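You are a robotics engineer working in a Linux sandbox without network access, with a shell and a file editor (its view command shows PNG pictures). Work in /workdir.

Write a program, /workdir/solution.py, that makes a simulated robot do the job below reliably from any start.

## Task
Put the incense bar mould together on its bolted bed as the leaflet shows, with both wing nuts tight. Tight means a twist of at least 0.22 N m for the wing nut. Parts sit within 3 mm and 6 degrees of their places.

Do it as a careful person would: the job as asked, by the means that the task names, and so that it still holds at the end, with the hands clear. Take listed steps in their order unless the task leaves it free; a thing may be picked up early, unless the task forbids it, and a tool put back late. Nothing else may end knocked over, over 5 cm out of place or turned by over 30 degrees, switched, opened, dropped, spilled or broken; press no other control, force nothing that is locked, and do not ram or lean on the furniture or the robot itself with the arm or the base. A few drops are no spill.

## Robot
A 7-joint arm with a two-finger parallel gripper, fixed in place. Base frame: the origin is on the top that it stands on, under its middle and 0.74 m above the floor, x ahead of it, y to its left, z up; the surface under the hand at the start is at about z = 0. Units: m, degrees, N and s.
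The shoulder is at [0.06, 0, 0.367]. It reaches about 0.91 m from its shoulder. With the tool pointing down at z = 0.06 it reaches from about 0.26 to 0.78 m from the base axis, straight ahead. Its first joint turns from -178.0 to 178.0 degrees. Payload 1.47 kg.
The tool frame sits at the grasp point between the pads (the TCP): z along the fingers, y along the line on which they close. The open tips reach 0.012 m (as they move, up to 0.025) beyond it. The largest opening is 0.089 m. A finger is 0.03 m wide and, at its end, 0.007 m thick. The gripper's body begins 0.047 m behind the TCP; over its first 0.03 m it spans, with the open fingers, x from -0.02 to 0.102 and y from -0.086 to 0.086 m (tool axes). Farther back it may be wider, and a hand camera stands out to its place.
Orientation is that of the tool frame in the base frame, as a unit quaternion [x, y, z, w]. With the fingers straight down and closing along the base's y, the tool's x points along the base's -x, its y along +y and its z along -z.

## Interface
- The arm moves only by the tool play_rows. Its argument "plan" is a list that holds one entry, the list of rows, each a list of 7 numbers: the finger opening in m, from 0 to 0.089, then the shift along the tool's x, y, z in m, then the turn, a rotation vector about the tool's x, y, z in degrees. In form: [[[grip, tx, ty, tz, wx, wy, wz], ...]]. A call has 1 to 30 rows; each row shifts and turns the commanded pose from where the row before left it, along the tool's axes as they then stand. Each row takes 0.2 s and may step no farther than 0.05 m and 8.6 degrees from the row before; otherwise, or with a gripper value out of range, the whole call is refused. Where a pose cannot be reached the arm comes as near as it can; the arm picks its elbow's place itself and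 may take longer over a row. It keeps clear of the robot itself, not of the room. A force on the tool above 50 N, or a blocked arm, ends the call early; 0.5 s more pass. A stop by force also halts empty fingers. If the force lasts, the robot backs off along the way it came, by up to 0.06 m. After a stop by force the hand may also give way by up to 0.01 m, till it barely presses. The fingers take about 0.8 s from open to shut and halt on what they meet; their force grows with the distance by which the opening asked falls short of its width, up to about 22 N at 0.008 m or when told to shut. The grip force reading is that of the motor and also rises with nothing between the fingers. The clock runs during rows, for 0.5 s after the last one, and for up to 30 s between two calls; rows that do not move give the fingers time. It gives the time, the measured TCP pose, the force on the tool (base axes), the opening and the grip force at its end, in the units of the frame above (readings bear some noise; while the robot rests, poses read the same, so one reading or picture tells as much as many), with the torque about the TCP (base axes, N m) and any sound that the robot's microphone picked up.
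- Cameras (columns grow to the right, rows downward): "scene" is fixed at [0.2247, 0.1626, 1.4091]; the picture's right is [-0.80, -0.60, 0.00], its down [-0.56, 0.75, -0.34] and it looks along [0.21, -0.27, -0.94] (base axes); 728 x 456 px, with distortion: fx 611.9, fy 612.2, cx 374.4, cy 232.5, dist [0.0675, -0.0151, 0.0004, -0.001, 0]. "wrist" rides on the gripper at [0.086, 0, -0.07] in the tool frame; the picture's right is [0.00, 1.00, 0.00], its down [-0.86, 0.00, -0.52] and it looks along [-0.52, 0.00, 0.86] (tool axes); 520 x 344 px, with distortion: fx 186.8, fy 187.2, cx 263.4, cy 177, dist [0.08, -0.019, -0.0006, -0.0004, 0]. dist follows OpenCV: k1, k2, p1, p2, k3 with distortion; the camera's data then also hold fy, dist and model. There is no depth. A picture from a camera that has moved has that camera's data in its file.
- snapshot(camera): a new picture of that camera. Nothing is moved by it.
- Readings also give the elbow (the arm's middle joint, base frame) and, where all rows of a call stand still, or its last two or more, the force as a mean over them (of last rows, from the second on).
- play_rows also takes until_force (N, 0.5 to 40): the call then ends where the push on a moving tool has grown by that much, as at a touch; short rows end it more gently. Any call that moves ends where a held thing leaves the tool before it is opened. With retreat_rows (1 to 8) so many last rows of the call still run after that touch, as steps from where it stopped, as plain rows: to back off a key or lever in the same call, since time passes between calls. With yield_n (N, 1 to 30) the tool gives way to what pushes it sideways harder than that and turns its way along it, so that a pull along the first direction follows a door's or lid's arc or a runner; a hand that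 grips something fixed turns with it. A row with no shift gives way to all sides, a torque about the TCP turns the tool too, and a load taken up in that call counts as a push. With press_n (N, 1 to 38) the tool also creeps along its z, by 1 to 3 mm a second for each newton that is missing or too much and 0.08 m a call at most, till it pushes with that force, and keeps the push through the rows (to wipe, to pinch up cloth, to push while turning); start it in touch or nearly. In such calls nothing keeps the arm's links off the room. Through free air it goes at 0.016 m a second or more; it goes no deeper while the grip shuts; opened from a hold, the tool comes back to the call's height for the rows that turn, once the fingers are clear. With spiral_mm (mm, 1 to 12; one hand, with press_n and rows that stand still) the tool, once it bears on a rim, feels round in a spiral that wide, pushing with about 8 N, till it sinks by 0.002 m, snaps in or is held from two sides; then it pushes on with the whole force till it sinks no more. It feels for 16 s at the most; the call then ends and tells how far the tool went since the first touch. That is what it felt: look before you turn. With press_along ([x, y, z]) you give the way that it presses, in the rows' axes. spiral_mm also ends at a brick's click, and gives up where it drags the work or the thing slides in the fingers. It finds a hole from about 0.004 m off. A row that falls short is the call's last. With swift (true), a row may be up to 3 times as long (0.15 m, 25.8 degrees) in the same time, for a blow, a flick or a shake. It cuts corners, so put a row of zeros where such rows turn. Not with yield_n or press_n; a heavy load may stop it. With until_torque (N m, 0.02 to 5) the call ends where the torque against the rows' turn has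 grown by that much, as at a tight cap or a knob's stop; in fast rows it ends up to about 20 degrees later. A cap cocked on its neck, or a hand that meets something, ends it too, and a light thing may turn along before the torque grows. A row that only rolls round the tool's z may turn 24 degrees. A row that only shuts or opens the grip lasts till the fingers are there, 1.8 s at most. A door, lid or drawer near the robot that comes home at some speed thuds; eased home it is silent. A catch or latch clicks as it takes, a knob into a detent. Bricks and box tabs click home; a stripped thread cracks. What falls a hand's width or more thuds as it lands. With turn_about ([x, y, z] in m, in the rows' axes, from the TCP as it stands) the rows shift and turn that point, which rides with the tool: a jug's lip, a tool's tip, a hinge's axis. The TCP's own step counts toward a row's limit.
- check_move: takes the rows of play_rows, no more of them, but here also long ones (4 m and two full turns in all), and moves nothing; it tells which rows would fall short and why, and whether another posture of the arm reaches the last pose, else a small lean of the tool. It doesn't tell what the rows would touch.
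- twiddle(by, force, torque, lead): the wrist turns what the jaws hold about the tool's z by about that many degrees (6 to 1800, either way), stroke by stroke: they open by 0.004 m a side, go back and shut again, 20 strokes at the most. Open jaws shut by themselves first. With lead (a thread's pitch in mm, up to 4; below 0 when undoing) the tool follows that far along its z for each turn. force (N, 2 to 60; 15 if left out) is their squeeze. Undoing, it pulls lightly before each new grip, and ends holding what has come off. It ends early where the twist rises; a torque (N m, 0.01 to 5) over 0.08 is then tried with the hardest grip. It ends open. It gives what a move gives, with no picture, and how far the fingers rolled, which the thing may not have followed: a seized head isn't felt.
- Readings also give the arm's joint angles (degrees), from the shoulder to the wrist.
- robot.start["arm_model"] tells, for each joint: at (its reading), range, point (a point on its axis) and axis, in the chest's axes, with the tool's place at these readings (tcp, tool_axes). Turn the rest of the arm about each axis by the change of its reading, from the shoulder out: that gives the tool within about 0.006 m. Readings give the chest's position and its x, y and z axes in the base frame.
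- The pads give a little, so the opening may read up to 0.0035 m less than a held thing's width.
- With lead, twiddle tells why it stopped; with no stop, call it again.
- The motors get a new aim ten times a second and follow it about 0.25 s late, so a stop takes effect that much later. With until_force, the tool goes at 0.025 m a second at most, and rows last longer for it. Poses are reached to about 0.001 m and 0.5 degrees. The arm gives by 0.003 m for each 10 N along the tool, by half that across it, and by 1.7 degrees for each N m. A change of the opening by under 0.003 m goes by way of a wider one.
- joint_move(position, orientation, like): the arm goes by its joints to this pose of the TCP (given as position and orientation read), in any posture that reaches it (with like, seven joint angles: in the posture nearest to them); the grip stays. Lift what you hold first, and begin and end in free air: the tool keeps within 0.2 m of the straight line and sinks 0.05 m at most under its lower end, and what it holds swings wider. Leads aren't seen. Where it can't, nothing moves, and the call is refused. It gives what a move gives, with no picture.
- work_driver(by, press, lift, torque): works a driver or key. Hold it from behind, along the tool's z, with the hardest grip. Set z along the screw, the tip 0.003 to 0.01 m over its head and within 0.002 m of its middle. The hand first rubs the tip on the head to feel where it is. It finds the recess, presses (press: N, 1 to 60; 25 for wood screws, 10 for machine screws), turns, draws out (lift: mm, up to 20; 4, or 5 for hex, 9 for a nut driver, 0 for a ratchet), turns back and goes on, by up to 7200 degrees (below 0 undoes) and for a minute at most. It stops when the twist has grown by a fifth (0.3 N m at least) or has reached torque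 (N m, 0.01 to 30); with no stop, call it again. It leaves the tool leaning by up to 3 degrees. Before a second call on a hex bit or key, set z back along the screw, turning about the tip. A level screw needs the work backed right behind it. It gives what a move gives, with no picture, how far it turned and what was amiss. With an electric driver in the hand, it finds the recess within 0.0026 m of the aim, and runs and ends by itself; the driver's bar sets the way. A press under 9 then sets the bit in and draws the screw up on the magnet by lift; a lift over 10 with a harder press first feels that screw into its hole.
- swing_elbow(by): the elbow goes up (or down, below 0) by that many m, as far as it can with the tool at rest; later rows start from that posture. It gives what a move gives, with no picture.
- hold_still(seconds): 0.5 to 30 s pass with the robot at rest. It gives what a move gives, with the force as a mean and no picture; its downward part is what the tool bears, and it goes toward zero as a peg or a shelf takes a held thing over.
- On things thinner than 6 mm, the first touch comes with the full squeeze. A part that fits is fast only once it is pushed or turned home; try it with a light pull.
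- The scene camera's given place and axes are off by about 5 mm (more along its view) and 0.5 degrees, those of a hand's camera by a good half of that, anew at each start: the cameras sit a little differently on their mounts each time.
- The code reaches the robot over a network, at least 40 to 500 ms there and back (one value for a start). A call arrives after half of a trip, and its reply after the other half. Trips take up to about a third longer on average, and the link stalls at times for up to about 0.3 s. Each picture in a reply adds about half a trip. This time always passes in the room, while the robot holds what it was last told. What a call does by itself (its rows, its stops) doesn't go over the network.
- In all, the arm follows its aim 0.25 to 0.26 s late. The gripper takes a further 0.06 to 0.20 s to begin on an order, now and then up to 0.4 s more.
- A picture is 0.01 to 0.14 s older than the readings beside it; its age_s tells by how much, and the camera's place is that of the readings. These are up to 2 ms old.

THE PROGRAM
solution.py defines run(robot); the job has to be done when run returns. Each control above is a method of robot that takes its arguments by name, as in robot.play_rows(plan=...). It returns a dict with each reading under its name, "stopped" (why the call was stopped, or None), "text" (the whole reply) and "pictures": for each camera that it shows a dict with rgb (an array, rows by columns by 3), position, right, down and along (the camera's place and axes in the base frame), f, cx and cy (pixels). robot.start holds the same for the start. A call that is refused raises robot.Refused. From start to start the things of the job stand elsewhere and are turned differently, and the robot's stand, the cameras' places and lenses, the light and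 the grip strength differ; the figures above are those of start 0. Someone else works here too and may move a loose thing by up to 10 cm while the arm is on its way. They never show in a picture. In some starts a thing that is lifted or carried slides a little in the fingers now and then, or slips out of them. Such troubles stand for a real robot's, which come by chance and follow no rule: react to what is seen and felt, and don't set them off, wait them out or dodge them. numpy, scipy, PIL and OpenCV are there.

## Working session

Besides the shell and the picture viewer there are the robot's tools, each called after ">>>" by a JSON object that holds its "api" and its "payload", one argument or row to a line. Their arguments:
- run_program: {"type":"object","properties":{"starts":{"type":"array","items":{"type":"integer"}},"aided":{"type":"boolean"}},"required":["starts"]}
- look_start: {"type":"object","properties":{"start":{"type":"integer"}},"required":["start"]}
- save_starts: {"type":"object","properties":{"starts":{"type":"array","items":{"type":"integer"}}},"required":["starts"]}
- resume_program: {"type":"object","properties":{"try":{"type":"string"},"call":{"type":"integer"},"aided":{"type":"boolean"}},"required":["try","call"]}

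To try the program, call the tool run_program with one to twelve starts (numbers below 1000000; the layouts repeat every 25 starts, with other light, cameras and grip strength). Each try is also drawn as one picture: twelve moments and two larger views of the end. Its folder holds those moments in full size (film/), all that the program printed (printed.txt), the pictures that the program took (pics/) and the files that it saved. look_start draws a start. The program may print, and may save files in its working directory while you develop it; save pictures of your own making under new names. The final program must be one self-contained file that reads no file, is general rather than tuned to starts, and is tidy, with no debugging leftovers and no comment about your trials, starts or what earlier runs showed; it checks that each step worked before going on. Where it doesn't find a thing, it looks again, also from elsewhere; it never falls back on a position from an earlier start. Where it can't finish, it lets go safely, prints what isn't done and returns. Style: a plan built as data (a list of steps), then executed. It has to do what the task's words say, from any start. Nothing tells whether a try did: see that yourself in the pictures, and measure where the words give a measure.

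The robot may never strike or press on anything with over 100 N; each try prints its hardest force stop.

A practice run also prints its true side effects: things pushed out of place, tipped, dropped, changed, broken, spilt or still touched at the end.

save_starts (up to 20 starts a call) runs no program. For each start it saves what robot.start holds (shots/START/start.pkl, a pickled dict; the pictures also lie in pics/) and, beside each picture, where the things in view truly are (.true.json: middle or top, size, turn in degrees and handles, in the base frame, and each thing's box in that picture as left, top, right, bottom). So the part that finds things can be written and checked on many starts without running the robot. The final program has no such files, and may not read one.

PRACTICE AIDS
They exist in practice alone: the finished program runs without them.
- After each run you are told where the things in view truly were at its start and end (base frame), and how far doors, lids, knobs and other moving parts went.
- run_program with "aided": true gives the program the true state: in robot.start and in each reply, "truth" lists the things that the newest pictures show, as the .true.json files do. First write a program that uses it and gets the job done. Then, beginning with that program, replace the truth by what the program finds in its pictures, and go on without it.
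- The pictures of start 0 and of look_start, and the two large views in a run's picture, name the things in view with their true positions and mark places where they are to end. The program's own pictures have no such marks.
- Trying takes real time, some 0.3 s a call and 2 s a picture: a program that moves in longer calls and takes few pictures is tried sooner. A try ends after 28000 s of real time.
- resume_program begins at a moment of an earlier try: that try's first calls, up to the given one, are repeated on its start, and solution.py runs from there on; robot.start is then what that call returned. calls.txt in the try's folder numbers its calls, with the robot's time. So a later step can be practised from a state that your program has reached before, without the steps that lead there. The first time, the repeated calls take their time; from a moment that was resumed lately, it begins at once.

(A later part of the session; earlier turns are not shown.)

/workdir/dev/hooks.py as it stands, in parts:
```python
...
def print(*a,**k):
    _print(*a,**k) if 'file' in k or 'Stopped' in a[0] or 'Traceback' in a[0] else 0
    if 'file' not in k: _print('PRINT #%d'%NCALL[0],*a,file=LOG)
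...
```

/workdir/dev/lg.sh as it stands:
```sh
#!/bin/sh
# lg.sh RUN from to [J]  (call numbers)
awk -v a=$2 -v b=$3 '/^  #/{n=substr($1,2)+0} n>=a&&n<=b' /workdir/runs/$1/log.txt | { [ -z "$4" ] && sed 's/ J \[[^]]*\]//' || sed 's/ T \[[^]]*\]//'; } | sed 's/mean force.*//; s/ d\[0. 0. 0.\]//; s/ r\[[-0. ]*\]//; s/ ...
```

```bash
cd /workdir && dev/lg.sh 020_start11 495 565 | cut -c1-170; grep -n "a wall\|flat" dev/*.py | head -3
```

```text
 #495 t1173 n2 d[-1.4 0.3 0. ] p [658.6 208. 59.6] F [0.6, -0.3, 0.1] T [-0.03, 0.01, 0.02] w24.2 , the hardest at 50 N
 #496 t1175 n2 p [658.6 208.1 59.6] F [0.6, -0.2, 0.2] T [0.02, 0.0, 0.01] w12.2 
 #497 t1176 n4 d[ -0. 0.1 -18. ] UF15 p [658.9 207.1 77.5] F [0.4, 0.6, -0.8] T [0.0, -0.02, -0.05] w12.2 , the hardest at 50 N
insert rammer
 #498 t1182 n22 d[-241.2 -103.5 -46.5] r[ 0.2 0. -12.9] p [413.7 131.6 124.1] F [0.4, 0.4, -0.6] T [0.0, 0.03, 0.0] w12.2 , the hardest at 50 N
 fit check_hold rammer [499] m0.66 s0.76 moved [-0.7 0.3 5. ] [-0. 2. 0.1]
 check_hold TRUE-belief [ 1.5 -1.3 3.2] tilt 1 (belief 1.9)
enter rammer
 #500 t1184 n3 d[-4.9 2.8 11. ] r[ 0. 6.9 -0. ] p [412.7 126.4 113. ] F [-0.5, -1.0, 0.3] T [0.03, 0.0, 0.01] w12.2 , the hardest at 50 N
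 fit check_hold rammer [501] m0.76 s0.76 moved [0.3 0.3 8.2] [-0.1 0.6 -0.1]
 check_hold TRUE-belief [ 1.1 -1.2 -0.4] tilt 7 (belief 6.3)
 #502 t1186 n2 d[0.2 0.7 4.1] r[ 0. -1.5 -0. ] p [413.9 125.9 109.1] F [0.5, 0.9, -0.9] T [-0.01, 0.0, 0.0] w12.2 , the hardest at 50 N
 #503 t1187 n2 d[-0. -1.4 -0. ] r[ 0. -0. -0.5] p [412.7 127.3 109. ] F [1.1, -1.2, 0.1] T [0.0, 0.0, -0.03] w12.2 , the hardest at 50 N
 #504 t1190 n9 d[-0.8 0. 8.2] UF3 p [413.6 126.1 100.9] F [-0.2, 0.4, -0.9] T [0.03, 0.0, -0.03] w12.2 , the hardest at 50 N
 #505 t1192 n4 d[-3.4 -1.1 -0.3] r[-0.1 -0. 0.1] UF5 p [410.6 125.3 100.7] F [-0.4, -0.2, -0.5] T [-0.01, 0.0, -0.02] w12.2 , the hardest at 50 N
 #506 t1194 n10 d[4.3 0.5 7. ] r[ 0. -5. 0.1] {'until_torque': 0.15} p [413.2 128.5 94.3] F [1.9, -0.5, -0.3] T [-0.02, -0.05, -0.07] w12.2 , the hardest at 50 N
 -> enter True
lower rammer
 #507 t1196 n5 d[-0.1 -0. 9. ] UF5 p [413.2 128.8 85.6] F [0.0, -0.1, -0.3] T [0.02, 0.06, 0.0] w12.2 , the hardest at 50 N
 #508 t1198 n5 d[-0.1 0. 9. ] UF5 p [414.4 128.6 76.4] F [0.7, -0.1, -0.5] T [-0.01, -0.01, 0.0] w12.2 , the hardest at 50 N
 #509 t1199 n4 d[-0. 0. 7.1] UF5 p [414.1 129.1 73.2] F [0.5, 1.2, 0.1] T [-0.03, -0.02, -0.01] w12.2 , the hardest at 50 N stopped in row 3: TOUCH
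 #510 t1201 n2 d[-0. 0. 3.9] UF5 p [414. 129. 73.2] F [-0.3, -0.6, -0.1] T [-0.01, 0.01, 0.02] w12.2 , the hardest at 50 N stopped in row 2: TOUCH
 -> lower False
 #511 t1202 n4 d[ 0.2 -0.1 -31. ] p [413. 127.8 104.6] F [-0.6, -1.5, -0.9] T [0.02, -0.01, 0.04] w12.2 , the hardest at 50 N
enter rammer
 #512 t1203 n2 d[ 0.6 0.5 -5.2] r[ 0. 5.1 -0.2] p [414.1 127.8 109.6] F [0.1, -0.5, -0.2] T [0.02, 0.02, -0.02] w12.2 , the hardest at 50 N
 fit check_hold rammer [513] m0.80 s0.76 moved [0.3 0.3 8.5] [-0.1 0.8 -0.1]
 check_hold TRUE-belief [ 1.3 -1. -0.2] tilt 6 (belief 4.7)
 #514 t1207 n10 d[-0.9 -0. 9.5] UF3 p [413.2 128.9 99.8] F [0.5, 0.3, -0.3] T [0.0, 0.0, 0.02] w12.2 , the hardest at 50 N
 #515 t1209 n5 d[-4.2 1.2 -0.8] r[0.3 0.4 0.1] UF5 p [412.4 124.5 101.5] F [-0.3, 1.0, -0.3] T [0.01, 0.0, 0.02] w12.2 , the hardest at 50 N
 #516 t1212 n11 d[ 4.3 -1.4 8.4] r[ 0. -5.1 0.1] {'until_torque': 0.15} p [415.1 129.2 92.6] F [-0.4, 0.1, 0.1] T [0.02, -0.01, -0.01] w12.2 , the hardest at 50 N
 -> enter True
lower rammer
 #517 t1214 n5 d[-0.1 0.1 9. ] UF5 p [414.5 128.3 83.4] F [-0.2, -0.2, -0.3] T [0.03, -0.02, 0.0] w12.2 , the hardest at 50 N
 #518 t1216 n5 d[-0.1 0.1 9. ] UF5 p [414.5 129.4 74. ] F [0.1, -0.7, -0.8] T [-0.02, -0.01, -0.01] w12.2 , the hardest at 50 N
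 #519 t1217 n3 d[-0.1 0. 5. ] UF5 p [414.7 129.2 73.5] F [-1.1, 0.2, 1.2] T [-0.03, -0.03, -0.01] w12.2 , the hardest at 50 N stopped in row 3: TOUCH
 -> lower False
 #520 t1218 n4 d[ 0.4 -0.2 -30.2] p [414. 129.4 103.5] F [0.5, 0.1, -1.1] T [0.05, -0.01, -0.01] w12.2 , the hardest at 50 N
enter rammer
 #521 t1220 n2 d[-3.4 0.9 -6. ] r[-0.4 4.9 0. ] p [412.7 127. 109.8] F [-0.2, 0.4, 0.1] T [0.03, 0.02, -0.01] w12.2 , the hardest at 50 N
 fit check_hold rammer [522] m0.80 s0.76 moved [0.3 0.4 8.4] [-0. 0.7 -0.1]
 check_hold TRUE-belief [ 0.6 -0.6 -0.5] tilt 6 (belief 4.8)
 #523 t1222 n2 d[-0.7 -0.7 -0.1] p [411.9 127.2 109.9] F [0.7, 0.1, -0.8] T [0.02, 0.03, -0.02] w12.2 , the hardest at 50 N
 #524 t1225 n10 d[-0.9 -0. 9.7] UF3 p [411.5 127.3 99.7] F [-0.2, -0.5, -0.1] T [-0.02, 0.0, 0.0] w12.2 , the hardest at 50 N
 #525 t1226 n5 d[-3.9 1.2 -0.7] r[0.2 0.3 0.1] UF5 p [410.4 123.8 100.4] F [1.7, 2.3, 0.6] T [0.12, -0.05, -0.06] w12.2 , the hardest at 50 N
 #526 t1230 n11 d[ 4.2 -0.4 7.5] r[-0.1 -5.5 0.1] {'until_torque': 0.15} p [413.7 126.5 93. ] F [1.8, 1.9, -0.1] T [0.14, -0.09, 0.03] w12.2 , the hardest at 50 N
 -> enter True
lower rammer
 #527 t1232 n5 d[-0.1 -0. 9. ] UF5 p [413.7 126.9 83.8] F [2.2, 1.6, -0.5] T [0.02, -0.03, 0.0] w12.2 , the hardest at 50 N
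 #528 t1233 n5 d[-0.1 -0. 9. ] UF5 p [413.9 126.7 74.5] F [1.5, 2.6, 0.4] T [0.05, 0.01, 0.01] w12.2 , the hardest at 50 N
 #529 t1235 n3 d[-0. -0. 5.3] UF5 p [414. 126.8 73.6] F [2.1, 1.6, -0.1] T [0.05, -0.03, -0.01] w12.2 , the hardest at 50 N stopped in row 3: TOUCH
 -> lower False
 #530 t1236 n4 d[ 0.3 0.1 -30.2] p [412.5 126.5 103.9] F [0.7, 0.2, -0.6] T [-0.03, -0.04, -0.03] w12.2 , the hardest at 50 N
enter rammer
 #531 t1237 n2 d[ 0.7 -1. -5.6] r[ 0.2 5.4 -0.3] p [412.4 128.1 109.6] F [0.3, 0.6, -0.5] T [0.02, -0.01, -0.01] w12.2 , the hardest at 50 N
 fit check_hold rammer [532] m0.73 s0.75 moved [-0.3 0.6 5.6] [0. 1.8 0. ]
 check_hold TRUE-belief [ 1.3 -0.6 2.8] tilt 6 (belief 4.1)
 #533 t1240 n2 d[-0.5 0.7 -2.1] r[-0. 1. 0.5] p [413.3 126.8 112.2] F [0.0, -0.5, -0.4] T [0.0, -0.01, -0.02] w12.2 , the hardest at 50 N
 #534 t1241 n2 d[-0.7 -0.7 -0.1] p [411.9 127. 112.7] F [0.3, 0.3, -1.3] T [-0.01, 0.01, 0.03] w12.2 , the hardest at 50 N
 #535 t1244 n10 d[-1.1 0. 9.7] UF3 p [411.7 126.9 102.2] F [1.6, -0.8, -0.9] T [0.0, -0.05, 0.08] w12.2 , the hardest at 50 N
 #536 t1245 n4 d[-3.3 -0.1 -0.7] r[-0.1 0.2 -0.2] UF5 p [409.3 124.4 102.9] F [0.2, -0.3, -1.0] T [-0.03, -0.09, 0.09] w12.2 , the hardest at 50 N
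 #537 t1248 n11 d[ 5.1 -0.1 7.6] r[-0.3 -5.2 -0.2] {'until_torque': 0.15} p [414.1 129.1 95.9] F [-0.8, -1.0, 1.2] T [0.03, -0.05, 0.02] w12.2 , the hardest at 50 N stopp
 -> enter True
lower rammer
 #538 t1250 n5 d[-0.4 0. 9. ] UF5 p [415.5 128.7 91.7] F [-0.5, -0.3, -0.2] T [0.0, 0.03, 0.02] w12.2 , the hardest at 50 N stopped in row 5: TOUCH
 #539 t1252 n5 d[-0.5 0. 9. ] UF5 p [415. 129.6 84.7] F [-0.1, -0.9, 3.7] T [0.21, -0.2, -0.04] w12.2 , the hardest at 50 N
 #540 t1254 n5 d[-0.4 -0. 9. ] UF5 p [414.9 129. 82.7] F [0.0, -0.7, 0.4] T [0.04, -0.05, 0.0] w12.2 , the hardest at 50 N stopped in row 3: TOUCH
 #541 t1255 n5 d[-0.4 -0. 9. ] UF5 p [414.8 129. 82.7] F [-0.7, 0.5, 1.1] T [-0.03, 0.03, -0.04] w12.2 , the hardest at 50 N stopped in row 3: TOUCH
 -> lower False
 #542 t1256 n3 d[ 1.1 -0. -24.9] p [414.7 129.4 106.9] F [0.4, 0.3, -1.5] T [0.01, 0.01, -0.04] w12.2 , the hardest at 50 N
enter rammer
 #543 t1257 n2 d[-3.4 1.6 -5.4] r[-0.2 4.7 -0.1] p [413.7 125.4 111.9] F [0.0, 0.8, 0.0] T [0.04, 0.03, -0.03] w12.2 , the hardest at 50 N
 fit check_hold rammer [544] m0.62 s0.76 moved [-0.2 0.5 -1.7] [ 0. -1.8 0.5]
 check_hold TRUE-belief [ 4. -0.5 11. ] tilt 15 (belief 8.5)
 #545 t1260 n2 d[ 3.7 0. -7.6] r[ 0. -3.5 0.5] p [415.7 127.9 119.8] F [-0.2, 0.0, -0.3] T [-0.01, 0.01, 0.0] w12.2 , the hardest at 50 N
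 #546 t1261 n2 d[-0.7 -0.7 -0. ] r[-0. -0.5 -0. ] p [415. 127.9 119.7] F [0.0, 0.3, 0.5] T [0.0, 0.0, -0.02] w12.2 , the hardest at 50 N
 #547 t1264 n10 d[-0.5 0. 9.4] UF3 p [414.8 127.9 112.3] F [-0.2, -0.3, 0.1] T [-0.01, 0.04, -0.02] w12.2 , the hardest at 50 N
 #548 t1265 n4 d[-3.5 0.4 -0.5] r[-0.1 0.3 0.3] UF5 p [412.4 125.3 112.3] F [0.2, -0.3, -0.2] T [0.0, 0.03, -0.03] w12.2 , the hardest at 50 N
 #549 t1268 n10 d[6.2 0.2 6.8] r[-0.1 -4.7 -0.2] {'until_torque': 0.15} p [417. 130. 105.1] F [0.3, -0.3, 0.1] T [-0.01, -0.04, 0.0] w12.2 , the hardest at 50 N
 -> enter True
lower rammer
 #550 t1270 n5 d[ 0.3 -0. 9. ] UF5 p [417.6 130.2 95.8] F [0.5, 0.7, -0.5] T [-0.01, 0.02, 0.0] w12.2 , the hardest at 50 N
 #551 t1272 n5 d[ 0.3 -0. 9. ] UF5 p [416.9 129.9 88.1] F [-0.2, -0.5, 2.4] T [0.14, -0.14, 0.05] w12.2 , the hardest at 50 N
 #552 t1274 n5 d[ 0.2 -0. 8.1] UF5 p [416.9 129.3 82. ] F [-0.5, -0.7, 1.6] T [-0.1, 0.05, 0.03] w12.2 , the hardest at 50 N stopped in row 5: TOUCH
 #553 t1275 n2 d[ 0.1 -0. 2.3] UF5 p [417.5 130.2 82.1] F [0.2, 1.0, 0.7] T [-0.02, 0.04, 0.0] w12.2 , the hardest at 50 N stopped in row 2: TOUCH
 -> lower True
let_go rammer
 #554 t1276 n2 p [417.5 130.2 82.1] F [-0.2, 0.0, -0.1] T [0.0, 0.0, -0.03] w23.5 
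check_seat rammer
 #555 t1278 n3 d[ -0.6 0. -25. ] p [416.4 130. 107.8] F [-0.1, 0.4, 0.1] T [-0.05, 0.0, -0.01] w23.5 , the hardest at 50 N
 #557 t1280 n6 d[ -1.1 0.1 -50. ] p [416.6 130. 157.2] F [0.3, 0.8, 0.9] T [0.0, 0.01, -0.01] w23.5 , the hardest at 50 N
 fit check_seat rammer [556, 558] m0.62 s0.64 moved [ 1.3 -1. -1.7] [ 0.4 -2.2 0.1]
 check_seat TRUE-belief [ 4.3 -0.1 16.6] tilt 11 (belief 2.2)
choose
 drop None cpu 0.0
relay
 -> relay False
choose
 drop 14.0 cpu 1.7
grip rammer
 at [308. 227. -0.] grasp [ 0. 0. 59.5] [180. 0. 0.] w13+12 lean 0 span/roll [267. -37.]
 #559 t1285 n7 d[ 35.3 17.5 -173.6] r[0.1 1.3 0. ] p [456.5 145.1 331.2] F [-0.5, 1.0, -0.6] T [0.0, -0.02, -0.01] w24.8 , the hardest at 50 N
 #560 t1286 join n1 p [369.2 284.8 330.3] F [0.2, 0.7, -0.5] T [-0.01, 0.01, -0.05] w24.8 , the hardest at 50 N
 #561 t1288 n8 d[-67.9 -49.8 212.6] r[ 0.3 -0. 0.2] p [306.7 227.3 118.6] F [-0.5, -0.8, 0.0] T [0.01, -0.01, -0.01] w24.8 , the hardest at 50 N
 fit check_place rammer [562] m0.94 s0.86 moved [ 0.1 0.2 -0. ] [ 0. 0. -0.1]
 fit check_place rammer [562] m0.94 s0.86 moved [ 0.1 0.2 -0. ] [ 0. 0. -0.1]
 #563 t1291 n4 d[ 0.2 1.7 41. ] r[-0.1 0.1 0.3] p [308.9 226.4 76.8] F [0.2, -0.1, -0.1] T [-0.01, 0.01, 0.04] w24.8 , the hardest at 50 N
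 fit check_place rammer [564] m0.90 s0.84 moved [-0.2 -0.4 0. ] [-0. 0. 0.]
 fit check_place rammer [564] m0.91 s0.84 moved [-1.2 -0.4 0. ] [-0. 0. 0.]
 #565 t1292 n2 d[ 0.8 -1.2 0. ] p [308.1 227.8 76.6] F [-0.3, -0.4, -0.4] T [0.01, 0.01, -0.01] w24.8 , the hardest at 50 N
```

```bash
cd /workdir && cat src/d_fit.py; sed -n 1,100p src/e_locate.py
```

```text
# ---------------------------------------------------------------- fitting shapes to pictures

ON_TABLE = np.array([10 * MM, 10 * MM, 0.05 * MM, 1e-4, 1e-4, 0.2])
IN_HAND = np.array([1.8 * MM, 0.7 * MM, 2.0 * MM, 0.005, 0.017, 0.008])
IN_SEAT = np.array([3 * MM, 3 * MM, 2 * MM, 0.03, 0.03, 0.03])
ANYHOW = np.array([5 * MM, 5 * MM, 5 * MM, 0.15, 0.1, 0.1])


@dataclass
class Fit:
    pose: np.ndarray
    match: float        # share of the edges in view that show where they should
    seen: float         # share of the edges that were in view
    stray: float = 0    # how far the pose is from the first guess, in spreads


def likeness(colours, paint, slack=1.0):
    """1 for this paint, or a brighter or purer shade of it; towards 0 for darker shades and other hues."""
    paint = np.asarray(paint)
    light, full = colours.sum(axis=-1, keepdims=True) + 1, paint.sum(axis=-1, keepdims=True) + 1
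    hue, tint = colours / light - 1 / 3, paint / full - 1 / 3
    purity = (hue * tint).sum(axis=-1, keepdims=True) / ((tint * tint).sum(axis=-1, keepdims=True) + 1e-9)
    darker = np.minimum(np.log(light / full), 0)[..., 0] / 0.3
    stray = np.linalg.norm(hue - np.clip(purity, 1, 1.5) * tint, axis=-1) / 0.055
    return 1 / (1 + (darker ** 2 + stray ** 2) / slack ** 2)


def colours_at(view, pixels):
    return sample(view.raw, pixels) * view.lens.gain


def lit(shape, T):
    """Which rim points belong to faces that look up."""
    return T[..., 2, :3] @ shape.normals.T > 0.6


def in_sight(view, shape, T, screens=()):
    """Which lit rim points the picture shows; screens are (pose, boxes) of things that may hide them."""
    points = apply(T, shape.rim)
    facing = ((apply(inv(T), view.camera[:3, 3]) - shape.rim) * shape.normals).sum(axis=1) > 0
    shown = lit(shape, T) & facing & view.in_frame(view.project(points), 3) & ~view.hidden(points)
    for place, solids in [(T, shape.solids + np.array([[0.3], [-0.3]]) * MM), *screens]:
        shown &= ~blocked(solids, apply(inv(place), view.camera[:3, 3]), apply(inv(place), points))
    return shown


def rim_pixels(view, shape, T, shown):
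    """Pixels of these rim points, and the unit vectors that point from them into the face."""
    points = apply(T, shape.rim[shown])
    pixels = view.project(points)
    along = view.project(points + 0.2 * MM * shape.tangents[shown] @ T[:3, :3].T) - pixels
    along /= np.linalg.norm(along, axis=1, keepdims=True) + 1e-9
    return pixels, np.c_[along[:, 1], -along[:, 0]]


def find_edges(view, shape, T, shown, reach):
    """For each rim point: the nearby edge pixel with the part's paint inside, its normal, and its clearness."""
    pixels, normals = rim_pixels(view, shape, T, shown)
    steps = np.arange(-reach - 2, reach + 2.01, 0.5)
    colours = colours_at(view, pixels[:, None] + normals[:, None] * steps[:, None])
    inside, outside = colours[:, 5:-1], colours[:, 1:-5]
    slack = np.interp(distance(T, view.camera), [0.15, 0.33], [2.4, 1.4])   # near the hand, parts lie in its shadow
    slope = np.linalg.norm(colours[:, 3:-1] - colours[:, 1:-3], axis=2)
    crest = (slope[:, 1:-1] >= slope[:, :-2]) & (slope[:, 1:-1] > slope[:, 2:])
    merit = crest * likeness(inside, shape.paint, slack) ** 2 * (1 - likeness(outside, inside))
    best = (merit * np.exp(-0.3 * (steps[3:-3] / reach) ** 2)).argmax(axis=1)
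    each = np.arange(len(pixels))
    offset = steps[3:-3][best] + 0.5 * vertex(*(slope[each, best + k] for k in range(3)))
    return pixels + normals * offset[:, None], normals, np.clip(merit[each, best] / 0.12, 0, 1)


def fit(shape, T, views, spread=ON_TABLE, reach=4.0, screens=(), pivot=np.zeros(3), start=np.zeros(6)):
    """Refines the pose T; spread is how far each of its six freedoms may be off, in its own axes at the pivot.

    A seventh freedom is by how many pixels blur makes the whole outline swell or shrink.
    """
    v, match, seen = np.r_[start / spread, 0], 0.0, 0.0
    spread, there, back = np.r_[spread, 0.4], T @ pose(pivot), pose(-pivot)
    for reach in (reach, max(reach / 2, 1.5), 1.5, 1.5):
        P = there @ motion(v * spread) @ back
        sights = [(view, in_sight(view, shape, P, screens)) for view in views]
        sights = [(view, shown) for view, shown in sights if shown.sum() >= 8]
        if not sights:
            return Fit(T, 0.0, 0.0)
        edges, normals, clear = map(np.concatenate, zip(*(find_edges(view, shape, P, shown, reach)
                                                         for view, shown in sights)))

        def gaps(v):
            points = apply(there @ motion(v * spread) @ back, shape.rim)
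            pixels = np.vstack([view.project(points[shown]) for view, shown in sights])
            return ((pixels - edges) * normals).sum(axis=1) - v[6] * spread[6]

        for _ in range(3):
            gap = gaps(v)
            slopes = np.column_stack([(gaps(v + 1e-3 * e) - gap) / 1e-3 for e in np.eye(7)])
            weight = clear / (1 + (gap / (0.35 * reach)) ** 2)
            v -= np.linalg.solve(slopes.T * weight @ slopes + np.eye(7), slopes.T * weight @ gap + v)
        share = np.concatenate([shape.weight[shown] for _, shown in sights])
        match = np.average(clear * (abs(gaps(v)) < 0.9), weights=share)
        seen = np.average(np.any([shown for _, shown in sights], axis=0), weights=shape.weight * lit(shape, P))
    return Fit(there @ motion(v * spread) @ back, match, seen, np.linalg.norm(v[:6]))


def best_of(shape, poses, view, screens=()):
    """Of these poses, the one whose rim has most of the part's paint inside and least outside."""
    poses = np.array(poses)
    shown = in_sight(view, shape, poses[0], screens)
    if not shown.any():
        return poses[0]
    step = 1.3 * distance(poses[0], view.camera) / view.focus[0] * shape.inward[shown]
    turns, shifts = poses[:, :3, :3].transpose(0, 2, 1), poses[:, None, :3, 3]
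    inside, outside = (likeness(colours_at(view, view.project(points @ turns + shifts)), shape.paint)
                       for points in (shape.rim[shown] + step, shape.rim[shown] - step))
    return poses[((inside - outside) @ shape.weight[shown]).argmax()]


def along(T, reach, pitch):
    """T, and poses beside it along its x."""
    return [T] + [T @ pose((x, 0, 0)) for x in np.arange(-reach, reach + 1e-6, pitch)]


def fit_held(shape, T, view):
    """Fits a part that was gripped at the pose T, and may since have sunk or swung between the pads."""
    pads = apply(inv(T) @ view.hand, (0, 0, 18 * MM))
    spread = IN_HAND * [1, 1, 1, 1, 1 + min(abs(pads[0]), 0.03) / 0.015, 1]
    fits = [fit(shape, T, [view], spread, 4, pivot=pads, start=(0, 0, sunk * MM, 0, np.radians(swung), 0))
            for sunk in (0, -4) for swung in (0, 3.5, -3.5, 7, -7, 11, -11)]
    return max(fits, key=lambda found: found.match - 0.02 * found.stray)


def spots_on_level(shape, view, level, count):
    """The likeliest places for this shape standing at this height, from a plan view of the picture."""
    pitch = max(2 * MM, shape.size[0] / 90)
    upper = lit(shape, pose())
    heights, counts = np.unique(shape.rim[upper, 2], return_counts=True)
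    main = upper & (abs(shape.rim[:, 2] - heights[counts.argmax()]) < 4 * MM)
    middle = view.on_plane([[view.centre[0], 0.42 * view.size[1]]], level + heights[counts.argmax()])[0]
    axis = np.arange(-0.9 * view.camera[2, 3] - shape.size[0] / 4, 0.9 * view.camera[2, 3] + shape.size[0] / 4, pitch)
    grid = middle + np.stack([*np.meshgrid(axis, axis), np.zeros((len(axis),) * 2)], -1)
    pixels = view.project(grid)
    plan = (likeness(colours_at(view, pixels), shape.paint) * view.in_frame(pixels, 0)).astype(np.float32)
    radius = int(np.linalg.norm(shape.rim[main, :2], axis=1).max() / pitch) + 3
    top, turn = np.zeros_like(plan), np.zeros_like(plan)
    for yaw in np.arange(0, shape.period, min(12.0, np.degrees(1.8 / radius))):
        stencil = np.zeros((2 * radius + 1,) * 2, np.float32)
        for side in (1, -1):
            cells = apply(pose(yaw=yaw), shape.rim[main] / pitch + side * 1.1 * shape.inward[main]) + radius
            np.add.at(stencil, tuple(np.round(cells[:, 1::-1]).astype(int).T), side / main.sum())
        score = cv2.filter2D(plan, -1, stencil, borderType=cv2.BORDER_CONSTANT)
        turn[score > top] = yaw
        top = np.maximum(top, score)
    for _ in range(count):
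        row, column = np.unravel_index(top.argmax(), top.shape)
        if top[row, column] < 0.12:
            return
        spot = pose((*grid[row, column, :2], level), turn[row, column])
        top[(abs(apply(inv(spot), grid)[..., :2]) < shape.size[:2] / 2 + 6 * MM).all(axis=-1)] = 0
        yield spot


def detect(shape, view, count):
    """Fits of this shape wherever the picture seems to show one."""
    fits = []
    for level in shape.levels:
        for T in spots_on_level(shape, view, level * MM, count):
            T = best_of(shape, [T @ pose(yaw=yaw) for yaw in range(0, shape.period, 12)], view)
            found = fit(shape, T, [view], reach=3)
            if found.match > 0.5:
                fits.append(fit(shape, best_of(shape, along(found.pose, 0.03, 1.5 * MM), view), [view], reach=2))
    return fits


# ---------------------------------------------------------------- finding parts that lie anyhow

SECTORS = 16


def loose_edges(view, shape, known):
    """The picture's edges that have this shape's paint on one side and belong to none of the known parts.

    Gives, for each direction of that side, how far each pixel of an ideal lens is from such an edge.
    """
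    rgb = cv2.GaussianBlur(view.rgb, (0, 0), 0.6)
    rows, columns = np.nonzero(cv2.Canny(np.clip(rgb, 0, 255).astype(np.uint8), 20, 30, L2gradient=True))
    slopes = cv2.Sobel(rgb, -1, 1, 0) + 1j * cv2.Sobel(rgb, -1, 0, 1)
    angles = np.angle((slopes[rows, columns] ** 2).sum(axis=1)) / 2
    angles, pixels = np.r_[angles, angles + np.pi], np.tile(np.c_[columns, rows], (2, 1))
    normals = np.c_[np.cos(angles), np.sin(angles)]
    inside, outside = (colours_at(view, pixels + side * normals) for side in (1.1, -1.1))
    keep = likeness(inside, shape.paint, 1.5) ** 2 * (1 - likeness(outside, inside)) > 0.07
    for part in known:
        rim, inward = rim_pixels(view, part.shape, part.pose, in_sight(view, part.shape, part.pose))
        keep &= cKDTree(np.c_[rim, 2 * inward]).query(np.c_[pixels, 2 * normals], distance_upper_bound=2.2)[0] > 2.2
    ideal = np.clip(np.round(view.rays(pixels[keep])[:, :2] * view.focus + view.centre), 0, view.size - 1).astype(int)
    maps = np.ones((SECTORS, *view.size[::-1]), np.uint8)
    for sector, image in enumerate(maps):
        facing = abs(wrap(np.degrees(angles[keep]) - 360 * sector / SECTORS)) < 22
        image[ideal[facing, 1], ideal[facing, 0]] = 0
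    return np.array([cv2.distanceTransform(image, cv2.DIST_L2, 3) for image in maps])


def outline_scores(shape, turns, middles, views, maps, tolerance):
    """How well the upper face of each pose lies on those edges; tolerance is in pixels."""
    face = (turns[:, 2] @ shape.sides.T).argmax(axis=1)
    outlines = (shape.outlines[face] @ turns.transpose(0, 2, 1).astype(np.float32)).reshape(len(face), 2, -1, 3)
    outlines[:, 0] += middles[:, None]
    score = 0
    for view, distances in zip(views, maps):
        camera = view.camera.astype(np.float32)
        x, y, z = ((outlines[:, 0] - camera[:3, 3]).reshape(-1, 3) @ camera[:3, :3]).T
        dx, dy, dz = (outlines[:, 1].reshape(-1, 3) @ camera[:3, :3]).T
        sector = np.round(np.arctan2(x * dz - z * dx, z * dy - y * dz) * (SECTORS / 2 / np.pi)).astype(int) % SECTORS
        column, row = (np.clip(q / z * f + c + 0.5, 0, end - 1).astype(int)
                       for q, f, c, end in zip((x, y), view.focus, view.centre, view.size))
        score += np.maximum(1 - (distances[sector, row, column] / tolerance) ** 2, 0).reshape(len(face), -1).mean(axis=1)
    return score / len(views) * (np.einsum("ij,ij->i", turns[:, 2], shape.sides[face]) > 0.6)


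def likely_poses(shape, views, known, expected, rng):
    """Scatters poses round the expected one, and lets the best of them climb onto the pictures' edges."""
    maps = [loose_edges(view, shape, known) for view in views]
    count = 60000
    scatter = rng.choice([0.15, 0.5, 1.0], (count, 1))
    angles = rng.normal(size=(count, 3)) * scatter * [150, 20, 25] + [yaw_of(expected), 0, 0]
    angles[:, 2] += rng.choice([0, 0, 90, -90, 180 * (not shape.reversible)], count)
    turns = Rotation.from_euler("ZYX", angles, degrees=True).as_matrix()
    middles = np.c_[expected[:2, 3] + rng.normal(size=(count, 2)) * scatter * 0.08, rng.uniform(0, 0.075, count)]
    pixel = np.mean([distance(view.camera, expected) / view.focus[0] for view in views])
    lever = np.hypot(shape.size[[1, 0, 0]], shape.size[[2, 2, 1]]) / 2
    for tolerance, keep, trials, rounds in ((7, 2000, 8, 3), (4.5, 500, 12, 5), (3, 120, 25, 8), (2, 40, 40, 8)):
        scores = outline_scores(shape, turns, middles, views, maps, tolerance)
        order = np.argsort(-scores)
        bins = np.round(np.c_[middles / (8 * MM), turns[:, :, 0] * 8, turns[:, :, 2] * 3][order])
        order = order[np.sort(np.unique(bins, axis=0, return_index=True)[1])]
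        face = (turns[order, 2] @ shape.sides.T).argmax(axis=1)
        best = np.concatenate([order[face == k][:keep // len(shape.sides)] for k in range(len(shape.sides))])
        turns, middles, scores = turns[best], middles[best], scores[best]
        for _ in range(rounds):
            size = (len(best), trials, 6)
            steps = rng.normal(size=size) * tolerance * pixel * rng.choice([0, 0.25, 0.6, 1.5], size)
            steps[..., 0] *= rng.choice([1, shape.size[0] / 0.04], size[:2])
            moved = middles[:, None] + steps[..., :3] @ turns.transpose(0, 2, 1)
            turned = turns[:, None] @ Rotation.from_rotvec(steps[..., 3:].reshape(-1, 3) / lever).as_matrix().reshape(*size[:2], 3, 3)
            tried = outline_scores(shape, turned.reshape(-1, 3, 3), moved.reshape(-1, 3), views, maps, tolerance).reshape(size[:2])
            better = np.nonzero(tried.max(axis=1) > scores)[0]
            pick = better, tried[better].argmax(axis=1)
            turns[better], middles[better], scores[better] = turned[pick], moved[pick], tried[pick]
    for k in np.argsort(-scores)[:24]:
        T = pose(middles[k])
        T[:3, :3] = turns[k]
        yield T @ pose(-shape.middle)


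def plainest(shape, T):
    """Of the poses that look like T, the one that is most upright. A wall's top edge alone does not show its lean."""
    top = pose((0, 0, shape.size[2]))
    if shape.reversible and T[2, 2] < -0.3:
        T = T @ top @ pose(roll=180)
    if shape is WALL and abs(T[2, 1]) < 0.6:
        T = T @ top @ pose(roll=-np.degrees(np.arctan2(T[2, 1], T[2, 2]))) @ inv(top)
    return T


def absurdity(shape, T, things):
    """0 for a pose that rests on something; more, the deeper it is sunk in things or the higher it floats."""
    points = apply(T, shape.skin)
    depth = np.min([points[:, 2]] + [depth_in(solids, apply(inv(place), points)) for place, solids, _ in things], axis=0)
    return max(np.mean(depth < -2.5 * MM) - 0.08, 0) + np.clip((depth.min() - 4 * MM) / 0.05, 0, 0.3)
```

```bash
cd /workdir && grep -h 'fit check_seat' runs/01[4-9]*/log.txt runs/02*/log.txt | sed 's/.*check_seat //; s/\[.*\] m/m/' | python -c "
import sys,re,collections,numpy as np
d=collections.defaultdict(list)
for l in sys.stdin:
    m=re.match(r'(.*) m([\d.]+) s([\d.]+)',l)
    if m: d[m[1]].append(float(m[2]))
for k,v in d.items(): print(k,len(v),np.sort(v)[:12],np.median(v))
"; grep -h 'fit check_hold' runs/01[4-9]*/log.txt runs/02*/log.txt | sed 's/.*check_hold //' | python -c "
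import sys,re,collections,numpy as np
d=collections.defaultdict(list)
for l in sys.stdin:
    m=re.match(r'(.*) \[\d+\] m([\d.]+) s([\d.]+) moved (.*)',l)
    if m:
        v=np.array([float(x) for x in re.sub(r'[\[\]]',' ',m[4]).split()]); d[m[1]].append(float(m[2]))
        if abs(v[:3]).max()>3.5 or abs(v[3:]).max()>3: print(l.strip())
for k,v in d.items(): print(k,len(v),np.sort(v)[:12],np.median(v))
" | tail -60
```

```text
liner 28 [0.98 0.98 0.99 0.99 0.99 0.99 0.99 0.99 0.99 0.99 0.99 0.99] 0.99
end comb 55 [0.86 0.86 0.86 0.87 0.87 0.88 0.89 0.89 0.89 0.89 0.9  0.91] 0.94
wall 82 [0.85 0.87 0.88 0.9  0.91 0.91 0.92 0.92 0.93 0.93 0.93 0.94] 0.97
rammer 42 [0.55 0.58 0.62 0.62 0.67 0.68 0.69 0.7  0.73 0.73 0.74 0.74] 0.795
press bar 12 [0.89 0.89 0.9  0.91 0.93 0.93 0.95 0.95 0.96 0.96 0.97 0.98] 0.94
wing nut 13 [0.9  0.9  0.9  0.9  0.9  0.91 0.92 0.92 0.93 0.93 0.93 0.94] 0.92
liner [29] m0.98 s0.65 moved [ 0.3  0.1 -5.2] [ 0.  -5.3 -0.2]
liner [31] m0.99 s0.65 moved [ 0.4  0.1 -5.2] [ 0.  -5.3 -0.2]
liner [33] m0.97 s0.66 moved [-0.1  0.  -3.7] [-0.  -3.7 -0.1]
liner [35] m0.97 s0.66 moved [-0.1  0.  -3.8] [ 0.  -3.7 -0.1]
liner [30] m0.98 s0.67 moved [ 0.7 -0.2 -2.5] [ 0.  -3.5  0.1]
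liner [32] m0.98 s0.67 moved [ 0.7 -0.2 -2.4] [ 0.  -3.4  0.1]
rammer [375] m0.75 s0.80 moved [1.4 0.1 6.2] [-0.  -1.3 -0.1]
rammer [377] m0.78 s0.87 moved [ 1.3 -0.   2.8] [-0.  -4.7 -0.1]
rammer [499] m0.66 s0.76 moved [-0.7  0.3  5. ] [-0.   2.   0.1]
rammer [501] m0.76 s0.76 moved [0.3 0.3 8.2] [-0.1  0.6 -0.1]
rammer [513] m0.80 s0.76 moved [0.3 0.3 8.5] [-0.1  0.8 -0.1]
rammer [522] m0.80 s0.76 moved [0.3 0.4 8.4] [-0.   0.7 -0.1]
rammer [532] m0.73 s0.75 moved [-0.3  0.6  5.6] [0.  1.8 0. ]
rammer [652] m0.76 s0.76 moved [ 1.2 -0.9 -3.7] [-0.1 -2.  -0. ]
rammer [665] m0.83 s0.76 moved [ 1.2  0.2 -3.9] [-0.1 -1.8 -0.1]
liner 56 [0.94 0.95 0.95 0.95 0.95 0.95 0.95 0.95 0.95 0.95 0.96 0.96] 0.97
end comb 112 [0.57 0.57 0.58 0.58 0.6  0.6  0.62 0.62 0.62 0.63 0.63 0.63] 0.75
wall 264 [0.45 0.46 0.46 0.46 0.46 0.47 0.47 0.48 0.49 0.49 0.49 0.5 ] 0.8
rammer 111 [0.62 0.66 0.67 0.71 0.73 0.73 0.73 0.73 0.74 0.74 0.74 0.75] 0.8
press bar 124 [0.07 0.09 0.09 0.1  0.1  0.1  0.12 0.12 0.12 0.13 0.13 0.16] 0.93
wing nut 4 [0.47 0.57 0.57 0.63] 0.57
```

```bash
cd /workdir && grep -v '^  #' runs/020_start13/log.txt | grep -v '  fit ' | grep -v -e '^choose' -e 'drop None' -e 'relay False' -e '^relay' -e '^enter' -e '^lower' -e '^let_go' -e '^check_seat' -e check_hold | cut -c1-170 | sed -n 18,75p; ls runs/020_start13 runs/020_start13/film
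```

```text
grip end comb
  at [ 369. -120.   -0.] grasp [-0.  -0.  38.4] [  0. 180.   0.] w24+14 lean 0 span/roll [268. 125.]
insert end comb
FORCED DROP end comb 10 15
PRINT #88 Setback: forced drop.
regroup
recover end comb [ 423. -240.   51.] [93, 95, 97] True m0.98 cpu 13 [85. 48. 15.] up [-0.1 -0.   1. ]  TRUE-belief [ 0.3 -0.9  0.4] tilt 8 (belief 8.7)
  drop 0.0 cpu 0.1
grip end comb
  at [ 419. -222.   15.] grasp [-0.  -0.  38.4] [  0. 180.   0.] w24+14 lean 9 span/roll [336.  80.]
insert end comb
  -> enter True
  -> lower True
    check_seat TRUE-belief [ 0.3 -0.8  1.1] tilt 0 (belief 0.5)
  drop 0.0 cpu 0.1
grip end comb
  at [ 201. -128.   -0.] grasp [-2.7 -0.  41.4] [  0. 165.   0.] w24+14 lean 15 span/roll [192.  16.]
insert end comb
  -> enter True
  -> lower True
    check_seat TRUE-belief [0.4 1.4 0.4] tilt 0 (belief 0.5)
PRINT #151 Done: the end combs, teeth inwards.
  drop 0.0 cpu 0.3
grip wall
  at [ 587. -201.    8.] grasp [-0.  -0.  42.2] [  0. 180.   0.] w4+10 lean 0 span/roll [493. -10.]
insert wall
  -> enter True
  -> lower False
  -> enter True
  -> lower True
    check_seat TRUE-belief [-1.  -0.3  0.6] tilt 0 (belief 0.3)
  drop 0.0 cpu 2.9
grip wall
  at [ 593. -171.    8.] grasp [-0.  -0.  46.2] [  0. 180.   0.] w4+10 lean 0 span/roll [488.  -7.]
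insert wall
  -> enter True
  -> lower True
    check_seat TRUE-belief [-1.1 -0.6  1.3] tilt 0 (belief 0.4)
  drop 0.0 cpu 5.9
grip wall
  at [ 605. -110.    8.] grasp [-45.    0.   42.2] [  0. 180.   0.] w4+10 lean 0 span/roll [529.  -1.]
insert wall
FORCED DROP wall 2 25
PRINT #236 Setback: forced drop.
regroup
recover wall [ 596. -125.   48.] [241, 243, 245] True m0.86 cpu 9 [275. 177.  10.] up [-0.   1.  -0.3]  TRUE-belief [-0.9  0.6  0.2] tilt 107 (belief 105.9)
  drop 0.0 cpu 2.7
grip wall
  at [ 599. -140.    8.] grasp [-45.    0.   42.2] [  0. 180.   0.] w4+10 lean 0 span/roll [530.  -4.]
insert wall
FORCED DROP wall 12 23
PRINT #258 Setback: forced drop.
regroup
recover wall [ 456. -252.   58.] [263, 265, 267] True m1.00 cpu 11 [147.  56.  20.] up [-0.  -1.  -0.1]  TRUE-belief [-1.3 -1.5 -0.4] tilt 82 (belief 98.4)
grip wall
  at [ 481. -213.   20.] grasp [ -6.  -19.6  15. ] [  0.  127.3 127.3] w30+6 lean 9 span/roll [418. -19.]
topple wall
PRINT #285 Setback: the part has slipped in the fingers or out of them.
runs/020_start13:
calls.txt
film
film.png
log.txt
pics
printed.txt
solution.py
views.pkl

runs/020_start13/film:
00_0s.png
01_24s.png
02_101s.png
03_130s.png
04_205s.png
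05_272s.png
06_380s.png
07_474s.png
08_656s.png
09_813s.png
10_1073s.png
11_1154s.png
```

```bash
cd /workdir && dev/lg.sh 020_start13 266 320 | cut -c1-190
```

```text
 #266 t632 n17 d[ 82.7 -60.4 -6.9] r[-17.2 -24.6 80.8] p [ 456.3 -252.9 216.1] F [0.9, -0.1, -0.2] T [-0.01, -0.02, 0.02] w11.9
recover wall [ 456. -252. 58.] [263, 265, 267] True m1.00 cpu 11 [147. 56. 20.] up [-0. -1. -0.1] TRUE-belief [-1.3 -1.5 -0.4] tilt 82 (belief 98.4)
choose
 drop None cpu 0.0
relay
grip wall
 at [ 481. -213. 20.] grasp [ -6. -19.6 15. ] [ 0. 127.3 127.3] w30+6 lean 9 span/roll [418. -19.]
 #268 t656 n5 d[ -12.6 48.6 -113.8] r[-0.1 2.8 -0. ] p [ 415.8 -226.3 329.6] F [0.1, 0.0, -0.5] T [0.03, -0.02, -0.02] w36.0
 #269 t659 join n1 p [ 424.8 -208.3 330.3] F [0.7, -0.5, 0.2] T [0.0, -0.01, -0.01] w36.0
 #270 t662 n9 d[ 57.5 32.7 240.3] r[ 8.2 1.8 -0.1] p [ 479.3 -240.5 89. ] F [-0.2, -0.6, 0.3] T [0.02, -0.02, -0.02] w36.0
 fit check_place wall [263, 265, 267, 271] m1.00 s1.00 moved [ 0.2 -0.1 0. ] [ 0.2 0. -0.1]
 fit check_place wall [271] m1.00 s0.91 moved [ 0.1 -0.2 0.1] [ 0.1 -0. -0.1]
 #272 t664 n4 d[-0.1 -1.6 40. ] r[-0.1 -0.2 0.2] p [ 481.7 -232.5 49.4] F [0.4, 0.5, 1.0] T [-0.01, 0.0, 0.02] w36.0
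 fit check_place wall [263, 265, 267, 271, 273] m0.99 s1.00 moved [-0.2 0.1 -0. ] [ 0.1 0. -0. ]
 fit check_place wall [273] m0.98 s0.90 moved [-0.1 -0.2 0.1] [ 0.1 -0. 0. ]
 #274 t667 n2 d[ 1.2 0.7 -0.1] p [ 482.9 -232.7 49.5] F [0.7, 0.1, -0.9] T [-0.03, -0.02, -0.02] w36.0
 #275 t668 n2 d[ 0.2 1. -0.1] p [ 482.7 -234.4 49.2] F [0.4, -1.0, -0.8] T [0.02, -0.02, 0.0] w36.0
 #276 t670 n2 d[-0.2 -1. 0.1] p [ 482.7 -234.4 49.2] F [0.1, 0.0, -0.1] T [-0.03, -0.03, -0.02] w36.0
 #277 t671 n2 d[-0.2 -1. 0.1] p [ 482.6 -233.4 49.1] F [0.1, -0.4, 0.1] T [0.0, 0.01, 0.02] w36.0
 #278 t673 n4 d[ 0. 0. 11.7] UF5 p [ 484. -231.5 38.6] F [0.1, -0.2, 0.8] T [0.04, 0.0, 0.05] w36.0
 #279 t675 n2 d[-1. 0.2 -0.1] p [ 483.8 -232. 39.4] F [1.2, 0.7, -0.8] T [0.02, -0.03, 0.06] w36.0
 #280 t676 n2 d[-1. 0.5 1.9] p [ 483.5 -232.4 39.3] F [2.6, 0.5, 3.6] T [-0.03, -0.01, 0.02] w36.0
 #281 t678 n2 d[-0.1 0.3 2. ] r[ 0. -0. 0.5] p [ 483.3 -234.1 38.5] F [1.8, -1.5, 6.7] T [-0.13, 0.09, 0.05] w36.5
 #282 t679 n2 d[-0.5 -1.9 0.2] r[ 0.5 -0.5 -0.5] p [ 483.9 -231.7 39.3] F [0.1, -1.6, 8.3] T [-0.18, 0.16, 0.01] w36.5
 #283 t681 n2 p [ 483.8 -232.2 38.6] F [1.0, -0.9, 8.4] T [0.0, 0.1, 0.09] w29.7 
 #284 t683 n4 d[ 0.4 -2.7 -17.8] UF15 p [ 482.3 -229.7 51.5] F [0.6, -1.0, -0.4] T [-0.05, 0.03, -0.02] w29.7
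topple wall
 #285 t686 n30 d[ -43.5 -55.5 -251.9] r[-117.5 6.2 -2.6] p [ 490.2 -200.6 83.7] F [2.4, 3.6, -0.3] T [-0.34, 0.14, 0.02] w0.2 stopped in row 7: the held thing left the tool
PRINT #285 Setback: the part has slipped in the fingers or out of them.
regroup
 #286 t687 n2 p [ 488.1 -205.5 83.9] F [-0.2, -0.1, -0.6] T [0.0, 0.02, 0.0] w0.2 
 #287 t690 n4 d[ -0. 0. -40.] UF15 p [ 489.2 -203.5 124.6] F [0.9, -0.4, -0.1] T [0.0, -0.02, -0.01] w0.2
 #288 t692 n8 d[ -55.2 -8.6 -205. ] r[1.9 1.2 0. ] p [ 443.3 -180.8 329.1] F [-0.4, -1.0, -0.4] T [0.02, 0.02, -0.02] w0.2
 #289 t695 join n1 p [ 438.6 -182.9 330.1] F [0.6, -0.4, -0.1] T [0.0, -0.03, 0.03] w0.2
 #290 t697 n5 d[ 11.1 47.3 115.1] r[-0.1 -3.1 -0.1] p [ 480.5 -202.7 213.8] F [0.3, 0.7, 0.3] T [-0.02, -0.03, -0.03] w0.2
 #292 t703 n17 d[-74.9 -67. 10.3] r[-17.2 24.5 80.9] p [ 387.5 -160.1 176.9] F [0.1, -0.5, 0.3] T [-0.02, 0.03, 0.0] w0.2
 #294 t708 n17 d[ 79.8 -60.6 -6.4] r[-16.9 -24.7 81.1] p [ 481. -204.8 214.1] F [0.2, 0.1, 0.3] T [0.0, 0.0, -0.01] w0.2
recover wall [ 483. -190. 63.] [291, 293, 295] True m1.00 cpu 11 [148. 59. 19.] up [ 0. 1. -0.] TRUE-belief [ 0.6 0.7 -0.5] tilt 89 (belief 90.2)
choose
 drop None cpu 0.0
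relay
grip wall
 at [ 482. -211. 18.] grasp [12. 24.1 15. ] [90. -0. -0.] w30+12 lean 1 span/roll [413. -11.]
 #296 t730 n5 d[ -12.4 46.7 -115.1] r[-0. 3.3 0. ] p [ 436.9 -184.3 329.9] F [-0.7, 0.0, -0.1] T [-0.01, 0.0, 0.02] w56.0
 #297 t733 join n1 p [ 430.7 -198. 330.2] F [-0.1, -0.7, 0.5] T [-0.03, 0.0, 0.0] w55.8
 #298 t736 n9 d[ 62.8 12.5 240. ] r[-0.1 1. 0. ] p [ 487.1 -229.7 91.4] F [0.3, 0.3, -0.8] T [-0.01, -0.03, 0.01] w55.8
 fit check_place wall [291, 293, 295, 299] m1.00 s1.00 moved [-0.2 0. 0. ] [-0.1 -0. 0.1]
 fit check_place wall [299] m1.00 s1.00 moved [-0.1 0. -0. ] [-0. -0. -0.1]
 #300 t739 n4 d[ 0.8 -1.3 40.4] r[ 0.2 0.1 -0.1] p [ 489.6 -228.9 50.7] F [-0.1, -0.4, -0.8] T [-0.01, -0.01, 0.0] w55.8
 fit check_place wall [291, 293, 295, 299, 301] m1.00 s1.00 moved [ 0. -0.1 0.1] [-0.3 -0. 0. ]
 fit check_place wall [301] m1.00 s1.00 moved [-0.1 0.2 0.2] [ 0.1 -0. -0.1]
 #302 t742 n3 d[0. 0. 8.1] UF5 p [ 489.2 -229.9 42.2] F [-0.6, -0.3, -0.7] T [-0.02, -0.01, 0.02] w55.8
 #303 t744 n2 d[-0.3 -1. -0. ] p [ 490.3 -228.4 41.5] F [0.2, 0.4, -0.1] T [-0.01, -0.04, 0.0] w55.8
 #304 t745 n2 d[-0.9 0.3 -1. ] p [ 488.2 -228.6 42.8] F [0.5, 0.2, 0.1] T [-0.01, -0.01, 0.02] w56.0
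 #305 t746 n2 d[ 1. -0.3 0. ] p [ 489.4 -228.4 42.8] F [0.1, 0.0, 0.4] T [0.0, 0.0, 0.03] w56.0
 #306 t748 n2 p [ 490. -228.2 43. ] F [0.1, -0.1, 0.3] T [0.0, 0.0, -0.02] w30.1 
 #307 t750 n4 d[ 0.3 0. -18. ] UF15 p [ 489.4 -229.1 60.7] F [0.3, -0.1, -1.4] T [0.01, 0.01, 0.0] w30.1
put_down wall
 #308 t759 n22 d[-115.5 -213.3 7.7] r[ 0.6 -0.7 -57.8] p [344.4 -37.3 51.5] F [-0.7, -1.1, -0.7] T [0.01, -0.04, -0.01] w30.1
 #309 t762 n13 d[-0.1 0.1 25.7] UF4 p [344.1 -36.1 26.7] F [0.8, 0.5, -1.0] T [0.01, -0.01, 0.01] w30.1
let_go wall
 #310 t764 n2 p [344. -35.9 26.7] F [-0.1, -0.5, -0.5] T [0.03, 0.03, -0.03] w33.0 
 #311 t766 n2 p [344. -35.9 26.7] F [-0.8, 0.5, 0.5] T [-0.02, -0.01, 0.02] w43.5 
 #312 t768 n6 d[ -0. 0. -60.] p [344.1 -36.4 87.4] F [0.6, 1.0, 0.6] T [0.01, 0.01, -0.03] w43.5
 -> relay True
 #313 t771 n9 d[ 91.8 98.3 -242.7] r[-0.4 -0.4 0. ] p [478.4 -53. 327.1] F [-0.3, 0.7, 0.8] T [0.0, 0.0, -0.01] w43.5
 #314 t773 join n1 p [474.5 -64.4 330.3] F [-0.2, -0.9, 1.1] T [-0.02, 0.02, -0.01] w43.5
 #315 t776 n7 d[ -23. -139.1 116. ] r[ 0.1 -3.1 0.1] p [333.8 -42.6 217.6] F [0.0, 0.0, 0.7] T [-0.02, 0.0, 0.0] w43.5
 #317 t780 n13 d[1. 2.3 2.4] r[ 3.6 -0. 79.7] p [336.8 -45. 212.1] F [0.6, 0.0, 0.2] T [0.01, -0.02, 0.0] w43.5
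 #319 t785 n13 d[-1.1 2. -2.3] r[ 3.6 0.3 80.2] p [334.7 -45.3 214.9] F [-0.2, 0.2, -0.6] T [-0.02, -0.06, 0.01] w43.5
recover wall [324. -33. 2.] [316, 318, 320] True m1.00 cpu 9 [-10. 238. 2.] up [ 0. 1. -0.] TRUE-belief [0.5 0.5 0.5] tilt 90 (belief 90.3)
choose
 drop None cpu 0.0
relay
 -> relay False
choose
 drop None cpu 0.1
relay
 -> relay False
relay
 -> relay False
PRINT #320 Setback: there is no way to take the wall.
regroup
```

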